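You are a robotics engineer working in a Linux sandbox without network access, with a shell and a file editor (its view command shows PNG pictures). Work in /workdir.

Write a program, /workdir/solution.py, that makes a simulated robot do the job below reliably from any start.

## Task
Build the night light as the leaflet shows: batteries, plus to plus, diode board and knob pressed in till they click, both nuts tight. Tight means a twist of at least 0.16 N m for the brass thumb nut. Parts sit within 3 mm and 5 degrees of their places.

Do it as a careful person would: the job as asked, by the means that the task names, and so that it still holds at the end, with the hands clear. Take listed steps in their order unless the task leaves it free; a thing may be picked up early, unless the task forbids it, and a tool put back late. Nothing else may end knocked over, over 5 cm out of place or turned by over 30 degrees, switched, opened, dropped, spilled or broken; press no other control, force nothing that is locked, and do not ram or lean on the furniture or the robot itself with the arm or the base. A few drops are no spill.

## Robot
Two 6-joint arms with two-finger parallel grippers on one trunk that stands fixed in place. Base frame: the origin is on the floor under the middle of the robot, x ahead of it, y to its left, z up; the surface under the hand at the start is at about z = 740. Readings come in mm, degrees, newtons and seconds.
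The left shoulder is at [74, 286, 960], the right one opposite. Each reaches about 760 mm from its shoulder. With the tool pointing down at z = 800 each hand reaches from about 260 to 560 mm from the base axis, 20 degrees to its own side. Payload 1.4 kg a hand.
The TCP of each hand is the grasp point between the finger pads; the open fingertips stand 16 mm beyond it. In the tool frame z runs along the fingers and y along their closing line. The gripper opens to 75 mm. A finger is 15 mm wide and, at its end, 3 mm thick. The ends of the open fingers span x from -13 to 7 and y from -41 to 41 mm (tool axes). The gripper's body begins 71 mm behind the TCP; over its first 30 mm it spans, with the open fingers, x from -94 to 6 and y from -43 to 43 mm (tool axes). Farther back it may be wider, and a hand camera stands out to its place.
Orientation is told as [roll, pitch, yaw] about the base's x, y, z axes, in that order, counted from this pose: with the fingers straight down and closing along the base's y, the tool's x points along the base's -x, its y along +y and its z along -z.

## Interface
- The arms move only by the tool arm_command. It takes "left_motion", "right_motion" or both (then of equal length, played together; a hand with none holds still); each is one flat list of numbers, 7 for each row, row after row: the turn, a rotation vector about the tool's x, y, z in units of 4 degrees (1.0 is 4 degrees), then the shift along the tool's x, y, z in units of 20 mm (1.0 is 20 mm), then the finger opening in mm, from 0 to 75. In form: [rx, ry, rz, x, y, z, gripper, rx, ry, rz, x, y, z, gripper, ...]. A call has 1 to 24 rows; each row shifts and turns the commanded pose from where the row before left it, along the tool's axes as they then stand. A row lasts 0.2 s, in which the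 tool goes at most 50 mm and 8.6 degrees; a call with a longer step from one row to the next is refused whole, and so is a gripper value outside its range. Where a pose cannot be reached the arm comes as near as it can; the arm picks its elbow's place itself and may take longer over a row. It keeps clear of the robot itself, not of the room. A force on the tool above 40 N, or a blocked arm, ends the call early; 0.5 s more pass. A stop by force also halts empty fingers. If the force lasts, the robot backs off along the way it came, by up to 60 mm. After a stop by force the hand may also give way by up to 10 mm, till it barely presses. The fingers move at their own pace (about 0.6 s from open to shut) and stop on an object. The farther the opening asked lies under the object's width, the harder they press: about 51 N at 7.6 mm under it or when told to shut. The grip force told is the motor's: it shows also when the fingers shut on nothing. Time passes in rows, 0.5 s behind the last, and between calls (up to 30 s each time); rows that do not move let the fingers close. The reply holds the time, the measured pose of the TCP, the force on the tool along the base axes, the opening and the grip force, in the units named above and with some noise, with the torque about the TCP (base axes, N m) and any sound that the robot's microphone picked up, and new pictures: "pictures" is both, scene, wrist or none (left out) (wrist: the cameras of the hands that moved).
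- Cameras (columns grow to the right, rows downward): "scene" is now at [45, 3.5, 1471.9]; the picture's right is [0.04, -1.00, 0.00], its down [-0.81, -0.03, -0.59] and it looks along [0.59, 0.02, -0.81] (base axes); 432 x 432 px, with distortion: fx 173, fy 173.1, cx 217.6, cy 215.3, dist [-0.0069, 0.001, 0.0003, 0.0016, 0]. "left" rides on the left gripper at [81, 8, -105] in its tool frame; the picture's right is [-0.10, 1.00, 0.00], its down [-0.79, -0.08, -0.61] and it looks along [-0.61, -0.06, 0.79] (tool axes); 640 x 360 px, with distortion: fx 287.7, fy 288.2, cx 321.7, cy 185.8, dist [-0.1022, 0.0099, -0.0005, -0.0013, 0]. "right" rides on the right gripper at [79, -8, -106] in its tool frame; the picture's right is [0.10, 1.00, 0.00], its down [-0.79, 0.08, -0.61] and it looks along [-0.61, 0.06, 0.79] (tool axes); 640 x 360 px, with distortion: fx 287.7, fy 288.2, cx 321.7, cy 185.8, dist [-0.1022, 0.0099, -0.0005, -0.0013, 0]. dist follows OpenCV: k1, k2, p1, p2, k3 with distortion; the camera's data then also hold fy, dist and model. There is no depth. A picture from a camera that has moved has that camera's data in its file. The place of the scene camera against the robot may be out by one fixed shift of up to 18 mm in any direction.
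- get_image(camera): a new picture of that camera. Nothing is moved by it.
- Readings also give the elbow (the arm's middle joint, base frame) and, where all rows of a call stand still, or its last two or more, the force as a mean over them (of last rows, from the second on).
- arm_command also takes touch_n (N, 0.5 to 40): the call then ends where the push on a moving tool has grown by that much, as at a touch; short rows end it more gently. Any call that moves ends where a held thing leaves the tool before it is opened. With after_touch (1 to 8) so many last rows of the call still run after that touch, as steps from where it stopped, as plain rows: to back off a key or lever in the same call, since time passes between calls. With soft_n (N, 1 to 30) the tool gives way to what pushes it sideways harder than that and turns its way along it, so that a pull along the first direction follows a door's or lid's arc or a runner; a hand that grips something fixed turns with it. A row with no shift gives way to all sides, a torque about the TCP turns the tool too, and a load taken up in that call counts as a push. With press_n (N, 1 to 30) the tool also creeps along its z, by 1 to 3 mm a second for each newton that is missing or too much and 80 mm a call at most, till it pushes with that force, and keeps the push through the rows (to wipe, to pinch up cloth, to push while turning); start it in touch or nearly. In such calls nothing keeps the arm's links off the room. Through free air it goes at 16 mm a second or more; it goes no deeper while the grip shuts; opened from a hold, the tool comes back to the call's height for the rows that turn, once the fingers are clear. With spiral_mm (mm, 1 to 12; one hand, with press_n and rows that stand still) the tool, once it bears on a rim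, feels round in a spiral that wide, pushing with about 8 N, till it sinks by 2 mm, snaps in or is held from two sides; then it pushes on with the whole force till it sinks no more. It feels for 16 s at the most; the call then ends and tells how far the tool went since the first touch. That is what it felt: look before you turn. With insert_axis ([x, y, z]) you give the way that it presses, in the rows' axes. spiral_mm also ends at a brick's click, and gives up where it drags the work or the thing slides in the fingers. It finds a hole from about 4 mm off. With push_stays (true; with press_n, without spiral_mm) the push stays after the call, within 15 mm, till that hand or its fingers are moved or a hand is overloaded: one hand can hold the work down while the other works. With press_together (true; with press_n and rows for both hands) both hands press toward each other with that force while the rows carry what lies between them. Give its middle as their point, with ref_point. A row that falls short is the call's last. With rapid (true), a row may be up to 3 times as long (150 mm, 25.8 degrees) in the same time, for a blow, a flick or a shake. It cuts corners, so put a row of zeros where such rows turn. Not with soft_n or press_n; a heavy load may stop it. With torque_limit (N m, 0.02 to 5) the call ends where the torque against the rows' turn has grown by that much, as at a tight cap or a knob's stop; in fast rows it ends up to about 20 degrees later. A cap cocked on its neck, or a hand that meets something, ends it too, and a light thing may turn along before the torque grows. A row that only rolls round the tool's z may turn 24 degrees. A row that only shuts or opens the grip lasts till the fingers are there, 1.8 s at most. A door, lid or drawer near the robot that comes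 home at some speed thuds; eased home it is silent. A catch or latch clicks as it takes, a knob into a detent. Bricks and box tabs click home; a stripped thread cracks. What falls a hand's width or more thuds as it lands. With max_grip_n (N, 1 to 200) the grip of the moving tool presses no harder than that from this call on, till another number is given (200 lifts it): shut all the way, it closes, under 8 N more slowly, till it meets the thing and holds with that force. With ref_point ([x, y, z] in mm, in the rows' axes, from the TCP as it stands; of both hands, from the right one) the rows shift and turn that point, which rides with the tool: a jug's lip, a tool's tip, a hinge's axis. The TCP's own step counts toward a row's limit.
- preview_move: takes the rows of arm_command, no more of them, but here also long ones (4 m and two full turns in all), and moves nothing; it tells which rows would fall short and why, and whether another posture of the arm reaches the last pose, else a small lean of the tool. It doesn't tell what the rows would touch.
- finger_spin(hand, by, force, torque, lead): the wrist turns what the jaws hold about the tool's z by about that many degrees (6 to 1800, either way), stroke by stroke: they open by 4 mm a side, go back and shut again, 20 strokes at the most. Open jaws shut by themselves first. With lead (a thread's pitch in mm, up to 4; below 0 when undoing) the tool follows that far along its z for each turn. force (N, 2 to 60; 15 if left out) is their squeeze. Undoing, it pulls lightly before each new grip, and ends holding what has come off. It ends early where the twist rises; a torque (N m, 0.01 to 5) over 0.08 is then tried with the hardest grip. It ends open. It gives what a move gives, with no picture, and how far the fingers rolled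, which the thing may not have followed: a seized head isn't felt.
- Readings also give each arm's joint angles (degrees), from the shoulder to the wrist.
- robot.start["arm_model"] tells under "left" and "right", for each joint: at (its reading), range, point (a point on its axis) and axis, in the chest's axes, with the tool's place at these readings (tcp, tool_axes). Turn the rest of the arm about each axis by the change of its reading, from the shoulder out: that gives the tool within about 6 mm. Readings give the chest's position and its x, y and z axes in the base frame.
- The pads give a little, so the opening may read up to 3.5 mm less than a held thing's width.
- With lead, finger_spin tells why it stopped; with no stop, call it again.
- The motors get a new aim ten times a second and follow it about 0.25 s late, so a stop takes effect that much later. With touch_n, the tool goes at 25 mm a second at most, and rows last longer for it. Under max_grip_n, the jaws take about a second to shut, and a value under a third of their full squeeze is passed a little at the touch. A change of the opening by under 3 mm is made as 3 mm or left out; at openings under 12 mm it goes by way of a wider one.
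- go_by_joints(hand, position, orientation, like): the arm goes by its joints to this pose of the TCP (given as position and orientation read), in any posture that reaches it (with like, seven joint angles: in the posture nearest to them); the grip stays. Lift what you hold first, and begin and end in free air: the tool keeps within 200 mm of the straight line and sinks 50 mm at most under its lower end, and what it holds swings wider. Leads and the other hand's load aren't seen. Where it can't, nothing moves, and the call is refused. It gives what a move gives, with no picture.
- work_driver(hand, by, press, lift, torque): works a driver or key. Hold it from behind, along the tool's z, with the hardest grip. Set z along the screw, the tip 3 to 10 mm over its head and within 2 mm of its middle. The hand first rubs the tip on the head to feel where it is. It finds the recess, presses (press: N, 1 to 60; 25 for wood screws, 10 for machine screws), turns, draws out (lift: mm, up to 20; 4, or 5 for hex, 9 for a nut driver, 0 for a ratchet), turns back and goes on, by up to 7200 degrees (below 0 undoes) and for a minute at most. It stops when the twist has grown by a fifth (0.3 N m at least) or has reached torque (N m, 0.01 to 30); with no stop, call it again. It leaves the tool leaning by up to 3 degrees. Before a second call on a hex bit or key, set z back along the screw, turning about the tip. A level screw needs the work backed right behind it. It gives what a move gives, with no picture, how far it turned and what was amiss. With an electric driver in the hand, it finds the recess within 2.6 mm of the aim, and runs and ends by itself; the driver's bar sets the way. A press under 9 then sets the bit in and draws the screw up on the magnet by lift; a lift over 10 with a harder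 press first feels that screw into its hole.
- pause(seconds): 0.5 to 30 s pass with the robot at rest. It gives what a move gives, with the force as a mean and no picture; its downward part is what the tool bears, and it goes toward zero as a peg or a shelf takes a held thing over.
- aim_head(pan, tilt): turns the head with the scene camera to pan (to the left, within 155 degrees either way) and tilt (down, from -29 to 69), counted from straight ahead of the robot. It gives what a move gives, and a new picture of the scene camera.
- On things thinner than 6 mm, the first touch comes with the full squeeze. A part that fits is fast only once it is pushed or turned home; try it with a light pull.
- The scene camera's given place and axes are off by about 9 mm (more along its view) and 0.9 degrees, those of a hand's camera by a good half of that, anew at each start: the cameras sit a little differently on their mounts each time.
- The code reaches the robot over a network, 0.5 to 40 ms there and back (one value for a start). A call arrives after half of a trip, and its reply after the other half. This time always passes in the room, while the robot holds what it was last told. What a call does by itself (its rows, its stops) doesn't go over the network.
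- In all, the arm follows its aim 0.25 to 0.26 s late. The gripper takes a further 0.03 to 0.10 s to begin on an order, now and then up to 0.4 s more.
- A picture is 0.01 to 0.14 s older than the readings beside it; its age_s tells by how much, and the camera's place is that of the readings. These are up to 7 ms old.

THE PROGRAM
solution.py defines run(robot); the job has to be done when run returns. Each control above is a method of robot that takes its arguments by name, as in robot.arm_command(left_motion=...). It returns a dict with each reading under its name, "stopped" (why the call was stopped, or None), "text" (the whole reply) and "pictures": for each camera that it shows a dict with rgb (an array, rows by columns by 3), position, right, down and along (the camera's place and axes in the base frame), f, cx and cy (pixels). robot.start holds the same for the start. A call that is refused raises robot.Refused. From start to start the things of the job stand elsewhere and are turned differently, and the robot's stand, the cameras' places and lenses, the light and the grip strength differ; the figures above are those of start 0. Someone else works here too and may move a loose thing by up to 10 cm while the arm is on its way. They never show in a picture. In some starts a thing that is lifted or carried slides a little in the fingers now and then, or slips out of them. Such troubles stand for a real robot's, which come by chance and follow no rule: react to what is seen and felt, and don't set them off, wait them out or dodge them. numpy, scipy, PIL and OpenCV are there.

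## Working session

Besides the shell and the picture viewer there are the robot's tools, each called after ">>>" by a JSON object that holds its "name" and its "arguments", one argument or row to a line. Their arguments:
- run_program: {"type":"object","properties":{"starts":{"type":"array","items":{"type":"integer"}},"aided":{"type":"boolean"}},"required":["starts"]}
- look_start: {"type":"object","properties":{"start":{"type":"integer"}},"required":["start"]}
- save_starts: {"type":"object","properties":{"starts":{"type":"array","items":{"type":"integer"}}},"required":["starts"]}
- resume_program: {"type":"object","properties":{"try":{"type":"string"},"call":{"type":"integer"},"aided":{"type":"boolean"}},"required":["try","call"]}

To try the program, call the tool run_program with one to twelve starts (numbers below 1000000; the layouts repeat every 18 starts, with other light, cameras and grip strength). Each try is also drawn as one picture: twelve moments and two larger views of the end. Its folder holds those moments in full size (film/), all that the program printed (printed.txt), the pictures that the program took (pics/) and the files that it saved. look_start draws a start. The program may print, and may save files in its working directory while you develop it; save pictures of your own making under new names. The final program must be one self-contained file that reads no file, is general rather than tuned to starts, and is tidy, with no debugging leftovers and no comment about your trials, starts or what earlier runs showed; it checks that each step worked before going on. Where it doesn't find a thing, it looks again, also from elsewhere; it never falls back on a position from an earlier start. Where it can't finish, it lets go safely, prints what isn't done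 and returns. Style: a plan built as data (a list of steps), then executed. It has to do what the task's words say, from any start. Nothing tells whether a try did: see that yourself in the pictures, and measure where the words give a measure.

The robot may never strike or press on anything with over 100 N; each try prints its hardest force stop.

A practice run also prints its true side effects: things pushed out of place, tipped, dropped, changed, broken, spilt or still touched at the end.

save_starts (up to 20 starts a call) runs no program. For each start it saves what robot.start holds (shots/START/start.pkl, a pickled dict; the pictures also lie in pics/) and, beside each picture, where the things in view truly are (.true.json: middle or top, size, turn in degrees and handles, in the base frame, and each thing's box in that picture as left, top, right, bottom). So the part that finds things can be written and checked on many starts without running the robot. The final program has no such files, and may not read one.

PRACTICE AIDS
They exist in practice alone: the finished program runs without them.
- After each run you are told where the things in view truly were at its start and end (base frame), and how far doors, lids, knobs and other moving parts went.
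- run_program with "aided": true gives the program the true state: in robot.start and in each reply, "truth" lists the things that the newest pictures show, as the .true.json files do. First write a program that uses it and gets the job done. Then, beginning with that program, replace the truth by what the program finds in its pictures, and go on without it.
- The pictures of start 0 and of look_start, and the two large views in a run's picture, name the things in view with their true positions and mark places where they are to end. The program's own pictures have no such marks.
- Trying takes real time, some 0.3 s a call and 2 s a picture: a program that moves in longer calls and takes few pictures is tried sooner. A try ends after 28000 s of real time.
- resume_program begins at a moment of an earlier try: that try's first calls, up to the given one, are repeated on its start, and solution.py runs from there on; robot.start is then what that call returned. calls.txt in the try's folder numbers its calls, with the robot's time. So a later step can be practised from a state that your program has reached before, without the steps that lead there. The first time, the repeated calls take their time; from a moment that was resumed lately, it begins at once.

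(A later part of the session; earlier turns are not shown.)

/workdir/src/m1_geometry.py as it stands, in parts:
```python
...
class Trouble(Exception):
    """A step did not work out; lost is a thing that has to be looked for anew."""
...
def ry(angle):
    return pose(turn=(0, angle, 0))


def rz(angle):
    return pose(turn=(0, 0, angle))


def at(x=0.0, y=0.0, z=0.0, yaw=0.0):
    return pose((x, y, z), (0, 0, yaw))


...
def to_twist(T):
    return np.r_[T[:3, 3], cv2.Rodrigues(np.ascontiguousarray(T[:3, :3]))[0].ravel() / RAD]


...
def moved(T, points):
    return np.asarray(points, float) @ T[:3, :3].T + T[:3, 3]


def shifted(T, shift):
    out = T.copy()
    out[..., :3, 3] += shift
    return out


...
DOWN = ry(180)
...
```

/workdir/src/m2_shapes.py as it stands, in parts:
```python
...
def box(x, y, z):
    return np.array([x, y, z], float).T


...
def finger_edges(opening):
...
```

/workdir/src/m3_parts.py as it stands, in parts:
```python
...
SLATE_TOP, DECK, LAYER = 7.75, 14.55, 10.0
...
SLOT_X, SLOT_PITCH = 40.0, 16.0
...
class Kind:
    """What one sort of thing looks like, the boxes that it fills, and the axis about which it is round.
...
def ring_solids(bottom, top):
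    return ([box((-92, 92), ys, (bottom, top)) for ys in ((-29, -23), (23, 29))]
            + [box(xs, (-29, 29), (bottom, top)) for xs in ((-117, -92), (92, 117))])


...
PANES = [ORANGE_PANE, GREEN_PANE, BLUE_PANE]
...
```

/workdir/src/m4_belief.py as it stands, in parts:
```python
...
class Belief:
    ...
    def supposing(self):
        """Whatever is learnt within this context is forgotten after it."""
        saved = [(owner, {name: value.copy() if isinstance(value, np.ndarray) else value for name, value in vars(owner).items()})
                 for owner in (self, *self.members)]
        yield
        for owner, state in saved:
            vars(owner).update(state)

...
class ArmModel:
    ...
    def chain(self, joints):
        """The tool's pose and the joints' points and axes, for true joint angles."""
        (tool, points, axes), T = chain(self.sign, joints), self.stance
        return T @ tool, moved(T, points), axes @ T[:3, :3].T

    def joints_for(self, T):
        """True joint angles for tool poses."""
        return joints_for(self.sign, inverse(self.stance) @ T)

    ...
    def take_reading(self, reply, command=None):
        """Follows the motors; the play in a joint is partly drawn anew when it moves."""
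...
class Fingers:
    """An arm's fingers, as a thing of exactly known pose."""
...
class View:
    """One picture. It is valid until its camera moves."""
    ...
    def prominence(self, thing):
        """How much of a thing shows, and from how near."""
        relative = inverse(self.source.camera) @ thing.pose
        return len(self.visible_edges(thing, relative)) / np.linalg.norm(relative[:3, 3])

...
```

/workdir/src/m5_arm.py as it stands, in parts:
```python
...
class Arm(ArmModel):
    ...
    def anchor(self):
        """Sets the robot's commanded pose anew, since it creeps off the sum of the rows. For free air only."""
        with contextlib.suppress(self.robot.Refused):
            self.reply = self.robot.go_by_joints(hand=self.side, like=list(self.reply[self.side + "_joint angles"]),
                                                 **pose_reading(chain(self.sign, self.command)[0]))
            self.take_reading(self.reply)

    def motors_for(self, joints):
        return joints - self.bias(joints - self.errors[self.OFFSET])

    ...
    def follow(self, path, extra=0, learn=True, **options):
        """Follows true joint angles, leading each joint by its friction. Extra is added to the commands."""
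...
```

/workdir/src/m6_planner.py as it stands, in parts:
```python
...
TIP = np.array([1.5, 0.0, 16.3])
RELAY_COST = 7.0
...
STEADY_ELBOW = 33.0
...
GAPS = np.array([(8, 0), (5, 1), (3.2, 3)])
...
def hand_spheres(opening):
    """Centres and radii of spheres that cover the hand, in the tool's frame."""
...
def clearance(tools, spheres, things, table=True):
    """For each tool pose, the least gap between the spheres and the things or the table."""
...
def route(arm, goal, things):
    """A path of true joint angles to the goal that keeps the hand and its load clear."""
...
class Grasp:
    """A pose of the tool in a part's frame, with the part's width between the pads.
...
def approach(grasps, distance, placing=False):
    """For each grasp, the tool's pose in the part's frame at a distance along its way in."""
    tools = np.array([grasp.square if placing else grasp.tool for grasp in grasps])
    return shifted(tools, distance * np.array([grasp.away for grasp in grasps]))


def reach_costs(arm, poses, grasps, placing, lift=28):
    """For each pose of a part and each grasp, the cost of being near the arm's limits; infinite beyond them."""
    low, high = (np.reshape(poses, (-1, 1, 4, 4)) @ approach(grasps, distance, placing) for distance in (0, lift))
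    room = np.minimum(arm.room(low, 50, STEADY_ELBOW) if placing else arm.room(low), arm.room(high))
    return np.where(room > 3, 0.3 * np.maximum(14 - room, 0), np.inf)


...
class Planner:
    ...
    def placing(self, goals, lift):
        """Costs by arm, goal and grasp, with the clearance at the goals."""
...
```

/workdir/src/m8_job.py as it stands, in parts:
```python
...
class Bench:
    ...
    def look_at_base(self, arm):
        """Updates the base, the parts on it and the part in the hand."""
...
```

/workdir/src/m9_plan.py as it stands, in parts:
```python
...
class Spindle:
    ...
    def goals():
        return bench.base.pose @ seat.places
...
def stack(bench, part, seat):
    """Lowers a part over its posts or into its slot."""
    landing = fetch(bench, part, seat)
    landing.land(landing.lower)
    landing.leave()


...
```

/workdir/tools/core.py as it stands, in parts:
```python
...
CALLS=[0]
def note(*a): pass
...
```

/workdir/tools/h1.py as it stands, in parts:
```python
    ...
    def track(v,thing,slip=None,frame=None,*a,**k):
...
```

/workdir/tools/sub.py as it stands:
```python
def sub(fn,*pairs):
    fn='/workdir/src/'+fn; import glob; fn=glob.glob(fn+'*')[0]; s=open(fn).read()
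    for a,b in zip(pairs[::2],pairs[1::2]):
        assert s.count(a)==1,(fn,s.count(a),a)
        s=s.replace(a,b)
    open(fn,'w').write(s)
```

```bash
cd /workdir/tools; cp -r ../src ../src_032; cat > ed1.py <<'E'
from sub import sub
sub('m2', '''def finger_corners(opening, way):''', '''def hand_solids(opening):
    """Boxes that cover a hand up to its wrist, in the tool's frame."""
    slabs = ((-12, 6, 8, 18), (-20, 8, 0, 8), (-30, 10, -12, 0), (-44, 15, -26, -12), (-70, 22, -42, -26), (-98, 28, -52, -42))
    fingers = [box((back, 9), sorted((way * opening / 2, way * (opening / 2 + thick))), zs) for back, thick, *zs in slabs for way in (1, -1)]
    return fingers + [box((-100, 9), (-52, 52), (-86, -48)), box((-100, 12), (-55, 55), (-290, -86)), box((0, 108), (-28, 28), (-135, -79))]


def finger_corners(opening, way):''')
sub('m3', '''        solids += ring_solids(DECK, top) if layers else []
''', '''        solids += ring_solids(DECK, top) if layers else [box((x - 2, x + 2), (-2, 2), (DECK, 23)) for x in (SLOT_X - 35, SLOT_X + 35)]
''')
sub('m4', '''class Fingers:
    """An arm's fingers, as a thing of exactly known pose."""

    name = "fingers"

    def __init__(self, arm):
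        edges = finger_edges(arm.opening)
        self.kind = Kind("fingers", [lambda eye: edges], [box((0, 0), (0, 0), (0, 0))])
        self.pose_of, self.twists = (lambda: arm.pose), arm.twists

    @property
    def pose(self):
        return self.pose_of()
''', '''class Hand:
    """An arm's hand, as a thing of exactly known pose."""

    name, known, holder = "hand", True, None

    def __init__(self, arm):
        edges = finger_edges(arm.opening)
        self.kind = Kind(self.name, [lambda eye: edges], hand_solids(arm.opening))
        self.arm, self.twists = arm, arm.twists

    @property
    def pose(self):
        return self.arm.pose
''', 'isinstance(thing, Fingers)', 'isinstance(thing, Hand)',
'''    def track(self, thing, slip=None, frame=None, least=0.55, only_slips=False):''', '''    def track(self, thing, slip=None, frame=None, least=0.55, only_slips=False, scales=(0, 0.25, 1)):''',
'for scale in (0,) if slip is None else (0, 0.25, 1):', 'for scale in (0,) if slip is None else scales:',
'''note(f"    [{CALLS[0]}] {thing.name}''', '''note(f"    [{CALLS[0]}{self.source.side[0]}] {thing.name}''')
sub('m5', '''            if self.reply["stopped"] or "out of reach" in self.reply["text"]:
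                self.take_reading(self.reply)
                self.command = self.motors.copy()
                raise Trouble(f"the {self.side} arm has stopped short: {self.reply['stopped'] or 'out of reach'}")
''', '''            if self.reply["stopped"] or "out of reach" in self.reply["text"]:
                self.take_reading(self.reply)
                self.command = last = self.motors.copy()
                if self.reply["stopped"] or abs(np.array(rows)[:, :6]).max() > 1e-3:
                    raise Trouble(f"the {self.side} arm has stopped short: {self.reply['stopped'] or 'out of reach'}")
''', '''    def play(self, commands''', '''    def links(self, joints):
        """Points along the arm from its elbow to its fingers, for true joint angles."""
        tool, points, _ = self.chain(joints)
        return np.concatenate([np.linspace(a, b, 6) for a, b in itertools.pairwise([*points[2:5], tool[:3, 3]])])

    def play(self, commands''')
sub('m6', '''def reach_costs(arm, poses, grasps, placing, lift=28):
    """For each pose of a part and each grasp, the cost of being near the arm's limits; infinite beyond them."""
    low, high = (np.reshape(poses, (-1, 1, 4, 4)) @ approach(grasps, distance, placing) for distance in (0, lift))
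    room = np.minimum(arm.room(low, 50, STEADY_ELBOW) if placing else arm.room(low), arm.room(high))
''', '''def reach_costs(arm, poses, grasps, placing, lift=28, seating=False):
    """For each pose of a part and each grasp, the cost of being near the arm's limits; infinite beyond them."""
    low, high = (np.reshape(poses, (-1, 1, 4, 4)) @ approach(grasps, distance, placing) for distance in (0, lift))
    room = np.minimum(arm.room(low, 50, STEADY_ELBOW) if seating else arm.room(low, 20 if placing else 10), arm.room(high))
''', '''def crowding(part_pose, grasps, placing, gap, things):
    """For each grasp, the cost of the open hand being near things on its way in; infinite if it hits them."""
    tools = part_pose @ np.stack([approach(grasps, distance, placing) for distance in (2.5, 14, 28)], 1)
    openings, spare = np.minimum([grasp.width + 2 * gap for grasp in grasps], 75), np.zeros(len(grasps))
    for opening in set(openings):
        spare[openings == opening] = clearance(tools[openings == opening], hand_spheres(opening), things).reshape(-1, 3).min(1)
    return np.where(spare < -3, np.inf, np.maximum(3 - spare, 0) + 6 * np.maximum(0.5 - spare, 0))
''', '''def finger_room(part_pose, grasps, placing, gap, things, distances):
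    """For each grasp, how far the hand stays from things at some distances along its way in, with a gap at each pad."""
    tools = part_pose @ np.stack([approach(grasps, distance, placing) for distance in distances], 1)
    openings, spare = np.minimum([grasp.width + 2 * gap for grasp in grasps], 75), np.zeros(len(grasps))
    for opening in set(openings):
        spare[openings == opening] = clearance(tools[openings == opening], hand_spheres(opening), things).reshape(-1, len(distances)).min(1)
    return spare


def crowding(part_pose, grasps, placing, gap, things):
    """For each grasp, the cost of the open hand being near things on its way in; infinite if it hits them."""
    spare = finger_room(part_pose, grasps, placing, gap, things, (2.5, 14, 28))
    return np.where(spare < -3, np.inf, np.maximum(3 - spare, 0) + 6 * np.maximum(0.5 - spare, 0))
''', '''            costs = [crowding(part.pose, [grasps[g] for g in chunk], False, gap, self.around) + extra for gap, extra in GAPS]
            self.taking[:, chunk] += np.min(costs, 0)
''', '''            some = [grasps[g] for g in chunk]
            costs = [crowding(part.pose, some, False, gap, self.around) + extra for gap, extra in GAPS]
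            shutting = np.clip(0.8 - finger_room(part.pose, some, False, 1, self.around, (0,)), 0, 1.5)
            self.taking[:, chunk] += np.min(costs, 0) + 6 * shutting
''', '''for g in usable], True, lift)
        return costs''', '''for g in usable], True, lift, exact)
        return costs''', '''            second = (reach + self.own + placing.min(1)[:, None]).min((0, 2))
            detour = np.linalg.norm(spots[:, :3, 3] - (self.part.position + goals[0][:3, 3]) / 2, axis=1) / 200
            totals = first.min((0, 2)) + second + detour + RELAY_COST
            for n in totals.argsort()[:200]:
                if not totals[n] < best.cost:
                    break
                move = self.move(first[:, n:n + 1], spots[n:n + 1], False)
                if crowding(spots[n], [move.grasp], True, 5, self.others)[0] < 1:
                    best, best.cost = move, totals[n]
''', '''            second = np.minimum((reach + self.own + placing.min(1)[:, None]).min((0, 2)), 60)
            rest = second + np.linalg.norm(spots[:, :3, 3] - (self.part.position + goals[0][:3, 3]) / 2, axis=1) / 200 + RELAY_COST
            for n in (first.min((0, 2)) + rest).argsort()[:200]:
                if not first[:, n].min() + rest[n] < best.cost:
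                    break
                costs, cheapest = np.full_like(first[:, :1], np.inf), first[:, n].min(0).argsort()[:8]
                costs[:, 0, cheapest] = first[:, n, cheapest] + crowding(spots[n], [self.grasps[g] for g in cheapest], True, 5, self.others)
                best = min(best, self.move(costs + rest[n], spots[n:n + 1], False), key=lambda move: move.cost)
''')
sub('m8', '''        self.drawn = np.zeros(3)
''', '''        self.drawn, self.watcher = np.zeros(3), None
''', '''    def loose(self):''', '''    def partner(self, arm):
        return self.arms[arm is self.arms[0]]

    def loose(self):''', '''        return View(arm, arm.reply["pictures"][arm.side], self.things)
''', '''        return View(arm, arm.reply["pictures"][arm.side], self.things + [Hand(self.partner(arm))] * (arm is self.watcher))

    def side_view(self):
        """A new picture from the hand that watches the other one, if it does."""
        if self.watcher:
            self.watcher.reply = dict(self.partner(self.watcher).reply, pictures={})
            self.watcher.take_reading(self.watcher.reply)
            return self.view(self.watcher)
        return None
''', 'view.track(Fingers(arm))', 'view.track(Hand(arm))',
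'''        if arm.load:
            self.look_at_load(arm, view)

    def look_at_load(self, arm, view, first=False):
        part, tip = arm.load, arm.pose @ pose(TIP)
        if part.kind in PANES:
''', '''        if arm.load:
            side = self.side_view()
            self.look_at_load(arm, view, side=side if side and side.track(self.base) else None)

    def look_at_load(self, arm, view, first=False, side=None):
        """Updates the part in a hand. Its own camera hardly sees a slip along its line of sight; a view from the side does."""
        part, tip = arm.load, arm.pose @ pose(TIP)
        slip = (3, 0.3, 4, 0, 0, 0) if part.kind.spins == 2 else (5, 0.5, 5, 2, 8, 2)
        note("    before", to_twist(part.local @ arm.grasp.square))  # dbg
        if side and side.track(part, slip, tip, 0.6, scales=(0.4, 1)):
            view.track(part, least=0.4)
            arm.taken = part.local
            note("    after ", to_twist(part.local @ arm.grasp.square))  # dbg
        elif part.kind in PANES:
''', '''view.track(part, (3, 0.3, 4, 0, 0, 0) if part.kind.spins == 2 else (5, 0.5, 5, 2, 8, 2), tip, 0.4, not first)''', '''view.track(part, slip, tip, 0.4, not first)''',
'''        for other in self.arms:
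            if other is not arm and not other.parked:
                self.park(other)
        if arm.room(goal) < 0:
            raise Trouble(f"the {arm.side} arm does not reach that far")
        arm.parked = False
        arm.anchor()
        arm.follow(route(arm, arm.joints_for(goal), self.obstacles), **options)

    def park(self, arm):
        arm.anchor()
        arm.follow(route(arm, arm.joints_for(at(270, arm.sign * 420, 950, arm.sign * 30) @ DOWN), self.obstacles))
        arm.parked = True
''', '''        if not self.partner(arm).parked:
            self.park(self.partner(arm))
        if arm.room(goal) < 0:
            raise Trouble(f"the {arm.side} arm does not reach that far")
        self.go(arm, goal, **options)

    def go(self, arm, goal, **options):
        arm.parked, self.watcher = False, None
        arm.anchor()
        arm.follow(route(arm, arm.joints_for(goal), [*self.obstacles, Hand(self.partner(arm))]), **options)

    def park(self, arm):
        self.go(arm, at(270, arm.sign * 420, 950, arm.sign * 30) @ DOWN)
        arm.parked = True

    def post_watcher(self, arm):
        """Brings the other hand to where its camera sees the part in this one, and the base, from the side."""
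        other, part, hand = self.partner(arm), arm.load, Hand(arm)
        view, spheres, posts = self.view(other), hand_spheres(other.opening), []
        view.things = [*self.things, hand]
        for heading, dip, distance, swing, lean in itertools.product(range(0, 360, 15), (27, 42), (230, 290), (-60, 0, 60), (0, 25)):
            ray, T = (rz(heading) @ ry(dip))[:3, 0], rz(heading) @ ry(-lean) @ rz(swing) @ DOWN
            T = shifted(T, part.position - ray * distance - (T @ other.eye)[:3, 3])
            if other.room(T) < 6 or clearance(T, spheres, [*self.obstacles, hand])[0] < 25:
                continue
            joints, beside = other.joints_for(T), np.linalg.norm((moved(T, spheres[:, :3]) - arm.pose[:3, 3])[:, :2], axis=1)
            if (beside - spheres[:, 3]).min() > 130 and np.linalg.norm(other.links(joints)[:, None] - arm.links(arm.joints), axis=2).min() > 140:
                with self.belief.supposing():
                    other.motors = other.motors_for(joints)
                    posts.append((view.prominence(part) * view.prominence(self.base) ** 0.3 * (0.15 + abs(ray @ arm.pose[:3, 1])), T))
        note(f"    posts {len(posts)}", posts and (max(posts, key=lambda post: post[0])[0], to_twist(max(posts, key=lambda post: post[0])[1] @ DOWN)))  # dbg
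        if posts and not other.load:
            self.go(other, max(posts, key=lambda post: post[0])[1])
            self.watcher = other
''', '''        spots = spots[clearance(spots, spheres, others, table=False) > 18]
''', '''        gaps = clearance(spots, spheres, others, table=False)
        spots = spots[gaps >= np.clip(np.sort(gaps)[-40], 9, 18)]
''')
sub('m9', '''        bench.look_at_base(arm)
        arm.heard, failures = "", 0
''', '''        bench.post_watcher(arm)
        bench.look_at_base(arm)
        arm.heard, failures = "", 0
''', '''[arm.grasp], True, seat.drop + 18)[:, 0]''', '''[arm.grasp], True, seat.drop + 18, True)[:, 0]''')
sub('m6', '''        return [Grasp((x, 0, 4), yaw, tilt, 42''', '''        return [Grasp((x, 0, 2.5), yaw, tilt, 42''')
E
cat sub.py; python3 ed1.py; cat core.py | head -60
```

```text
def sub(fn,*pairs):
    fn='/workdir/src/'+fn; import glob; fn=glob.glob(fn+'*')[0]; s=open(fn).read()
    for a,b in zip(pairs[::2],pairs[1::2]):
        assert s.count(a)==1,(fn,s.count(a),a)
        s=s.replace(a,b)
    open(fn,'w').write(s)
import glob,pickle,sys,time,json
sys.path.insert(0,'/workdir/tools')
for _f in sorted(glob.glob('/workdir/src/m[0-9]*.py')): exec(compile(open(_f).read(),_f,'exec'))
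CALLS=[0]
def note(*a): pass
np.set_printoptions(precision=2,suppress=True,linewidth=200)
def save(fn,rgb): cv2.imwrite(fn,np.ascontiguousarray(rgb[...,::-1]))
def grid(ims,cols):
    h=max(i.shape[0] for i in ims); w=max(i.shape[1] for i in ims); M=np.zeros(((len(ims)+cols-1)//cols*h,cols*w,3),np.uint8)
    for k,i in enumerate(ims): M[(k//cols)*h:(k//cols)*h+i.shape[0],(k%cols)*w:(k%cols)*w+i.shape[1]]=i
    return M
def overlay(v,things,s=2,crop=None,size=None):
    o=cv2.resize(v.rgb,None,fx=s,fy=s,interpolation=cv2.INTER_CUBIC); U=[]
    for t in things:
        rel=inverse(v.source.camera)@t.pose; e=v.visible_edges(t,rel)
        if len(e)==0: continue
        px,n=v.outline(e,rel,0); tg,st=v.snap(px,n,e[:,9:],2); ok=(st>1.5)&(abs(((tg-px)*n).sum(1))<.8); U.append(px)
        for u,k in zip(px,ok): cv2.circle(o,(int((u[0]+.5)*s),int((u[1]+.5)*s)),1 if s>1.6 else 0,(0,255,0) if k else (255,0,0),-1)
    if size and U:
        c=(np.concatenate(U).min(0)+np.concatenate(U).max(0))/2*s; x0=int(np.clip(c[0]-size[0]/2,0,o.shape[1]-size[0])); y0=int(np.clip(c[1]-size[1]/2,0,o.shape[0]-size[1])); o=o[y0:y0+size[1],x0:x0+size[0]]
    if crop: o=o[int(crop[1]*s):int(crop[3]*s),int(crop[0]*s):int(crop[2]*s)]
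    return np.ascontiguousarray(o)
KINDS={'night light base':BASE,'walnut frame':WALNUT_FRAME,'white acrylic frame':WHITE_FRAME,'slotted top plate':TOP,'diode board':DIODE,'dimmer knob':KNOB,'blue battery':BATTERY,'brass thumb nut':NUT,'orange acrylic pane':ORANGE_PANE,'green acrylic pane':GREEN_PANE,'blue acrylic pane':BLUE_PANE}
def truth_pose(t):
    c=t['centre']; n=t['name']
    if n=='night light base': return at(c[0],c[1],743,t['yaw'])
    return at(c[0],c[1],c[2]-(0 if n=='blue battery' else t['size'][2]/2),t['yaw'])
class EndOfLog(BaseException): pass
class Replay:
    class Refused(Exception): pass
    def __init__(s,d,stop=None):
        s.log=pickle.load(open(d+'/log.pkl','rb')); s.n=0; s.stop=stop; s.start=s.get(0)
    def get(s,i):
        r=s.log[i][2]
        if isinstance(r,str): raise s.Refused(r)
        return dict(r,pictures={k:dict(p,rgb=cv2.imdecode(np.frombuffer(p['rgb'],np.uint8),1)) for k,p in r['pictures'].items()})
    def __getattr__(s,name):
        def call(**kw):
            s.n+=1
            if s.n>=len(s.log) or (s.stop and s.n>s.stop): raise EndOfLog()
            if s.log[s.n][0]!=name: print('DIVERGED',s.n,name,s.log[s.n][0]); raise EndOfLog()
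            return s.get(s.n)
        return call
def replay_to(d,stop,hook=None):
    """run the run's own solution.py against its log up to a call; returns its globals and the locals of its frames"""
    d=glob.glob('/workdir/runs/'+d+'*')[0]; G={'__name__':'sol'}; src=open(d+'/solution.py').read().split('# ---- development only')[0]; exec(compile(src,'sol','exec'),G)
    if hook: hook(G)
    R=Replay(d,stop); import io,contextlib; loc={}
    try:
        with contextlib.redirect_stdout(io.StringIO()): G['run'](R)
    except EndOfLog:
        tb=sys.exc_info()[2]
        while tb:
            for k,v in tb.tb_frame.f_locals.items(): loc.setdefault(k,v)
            tb=tb.tb_next
    return G,loc,R
def free_fit(v,thing,sig=(3,3,3,2,2,2)):
    """pose in camera, from this picture alone"""
    B=v.source.belief; P=B.P.copy(); thing.belief.P[thing.slot,thing.slot]+=np.diag(np.array(sig,float)**2); f=v.fit(thing); B.P[:]=P; return f
class Cam:
```

```bash
cd /workdir; ls; wc -l src/*.py
```

```text
__pycache__
fits
pics
runs
shots
solution.py
src
src_032
start0
tools
view
   206 src/m1_geometry.py
   151 src/m2_shapes.py
   145 src/m3_parts.py
   445 src/m4_belief.py
   149 src/m5_arm.py
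   318 src/m6_planner.py
   227 src/m7_search.py
   362 src/m8_job.py
   435 src/m9_plan.py
    68 src/z_debug.py
  2506 total
```

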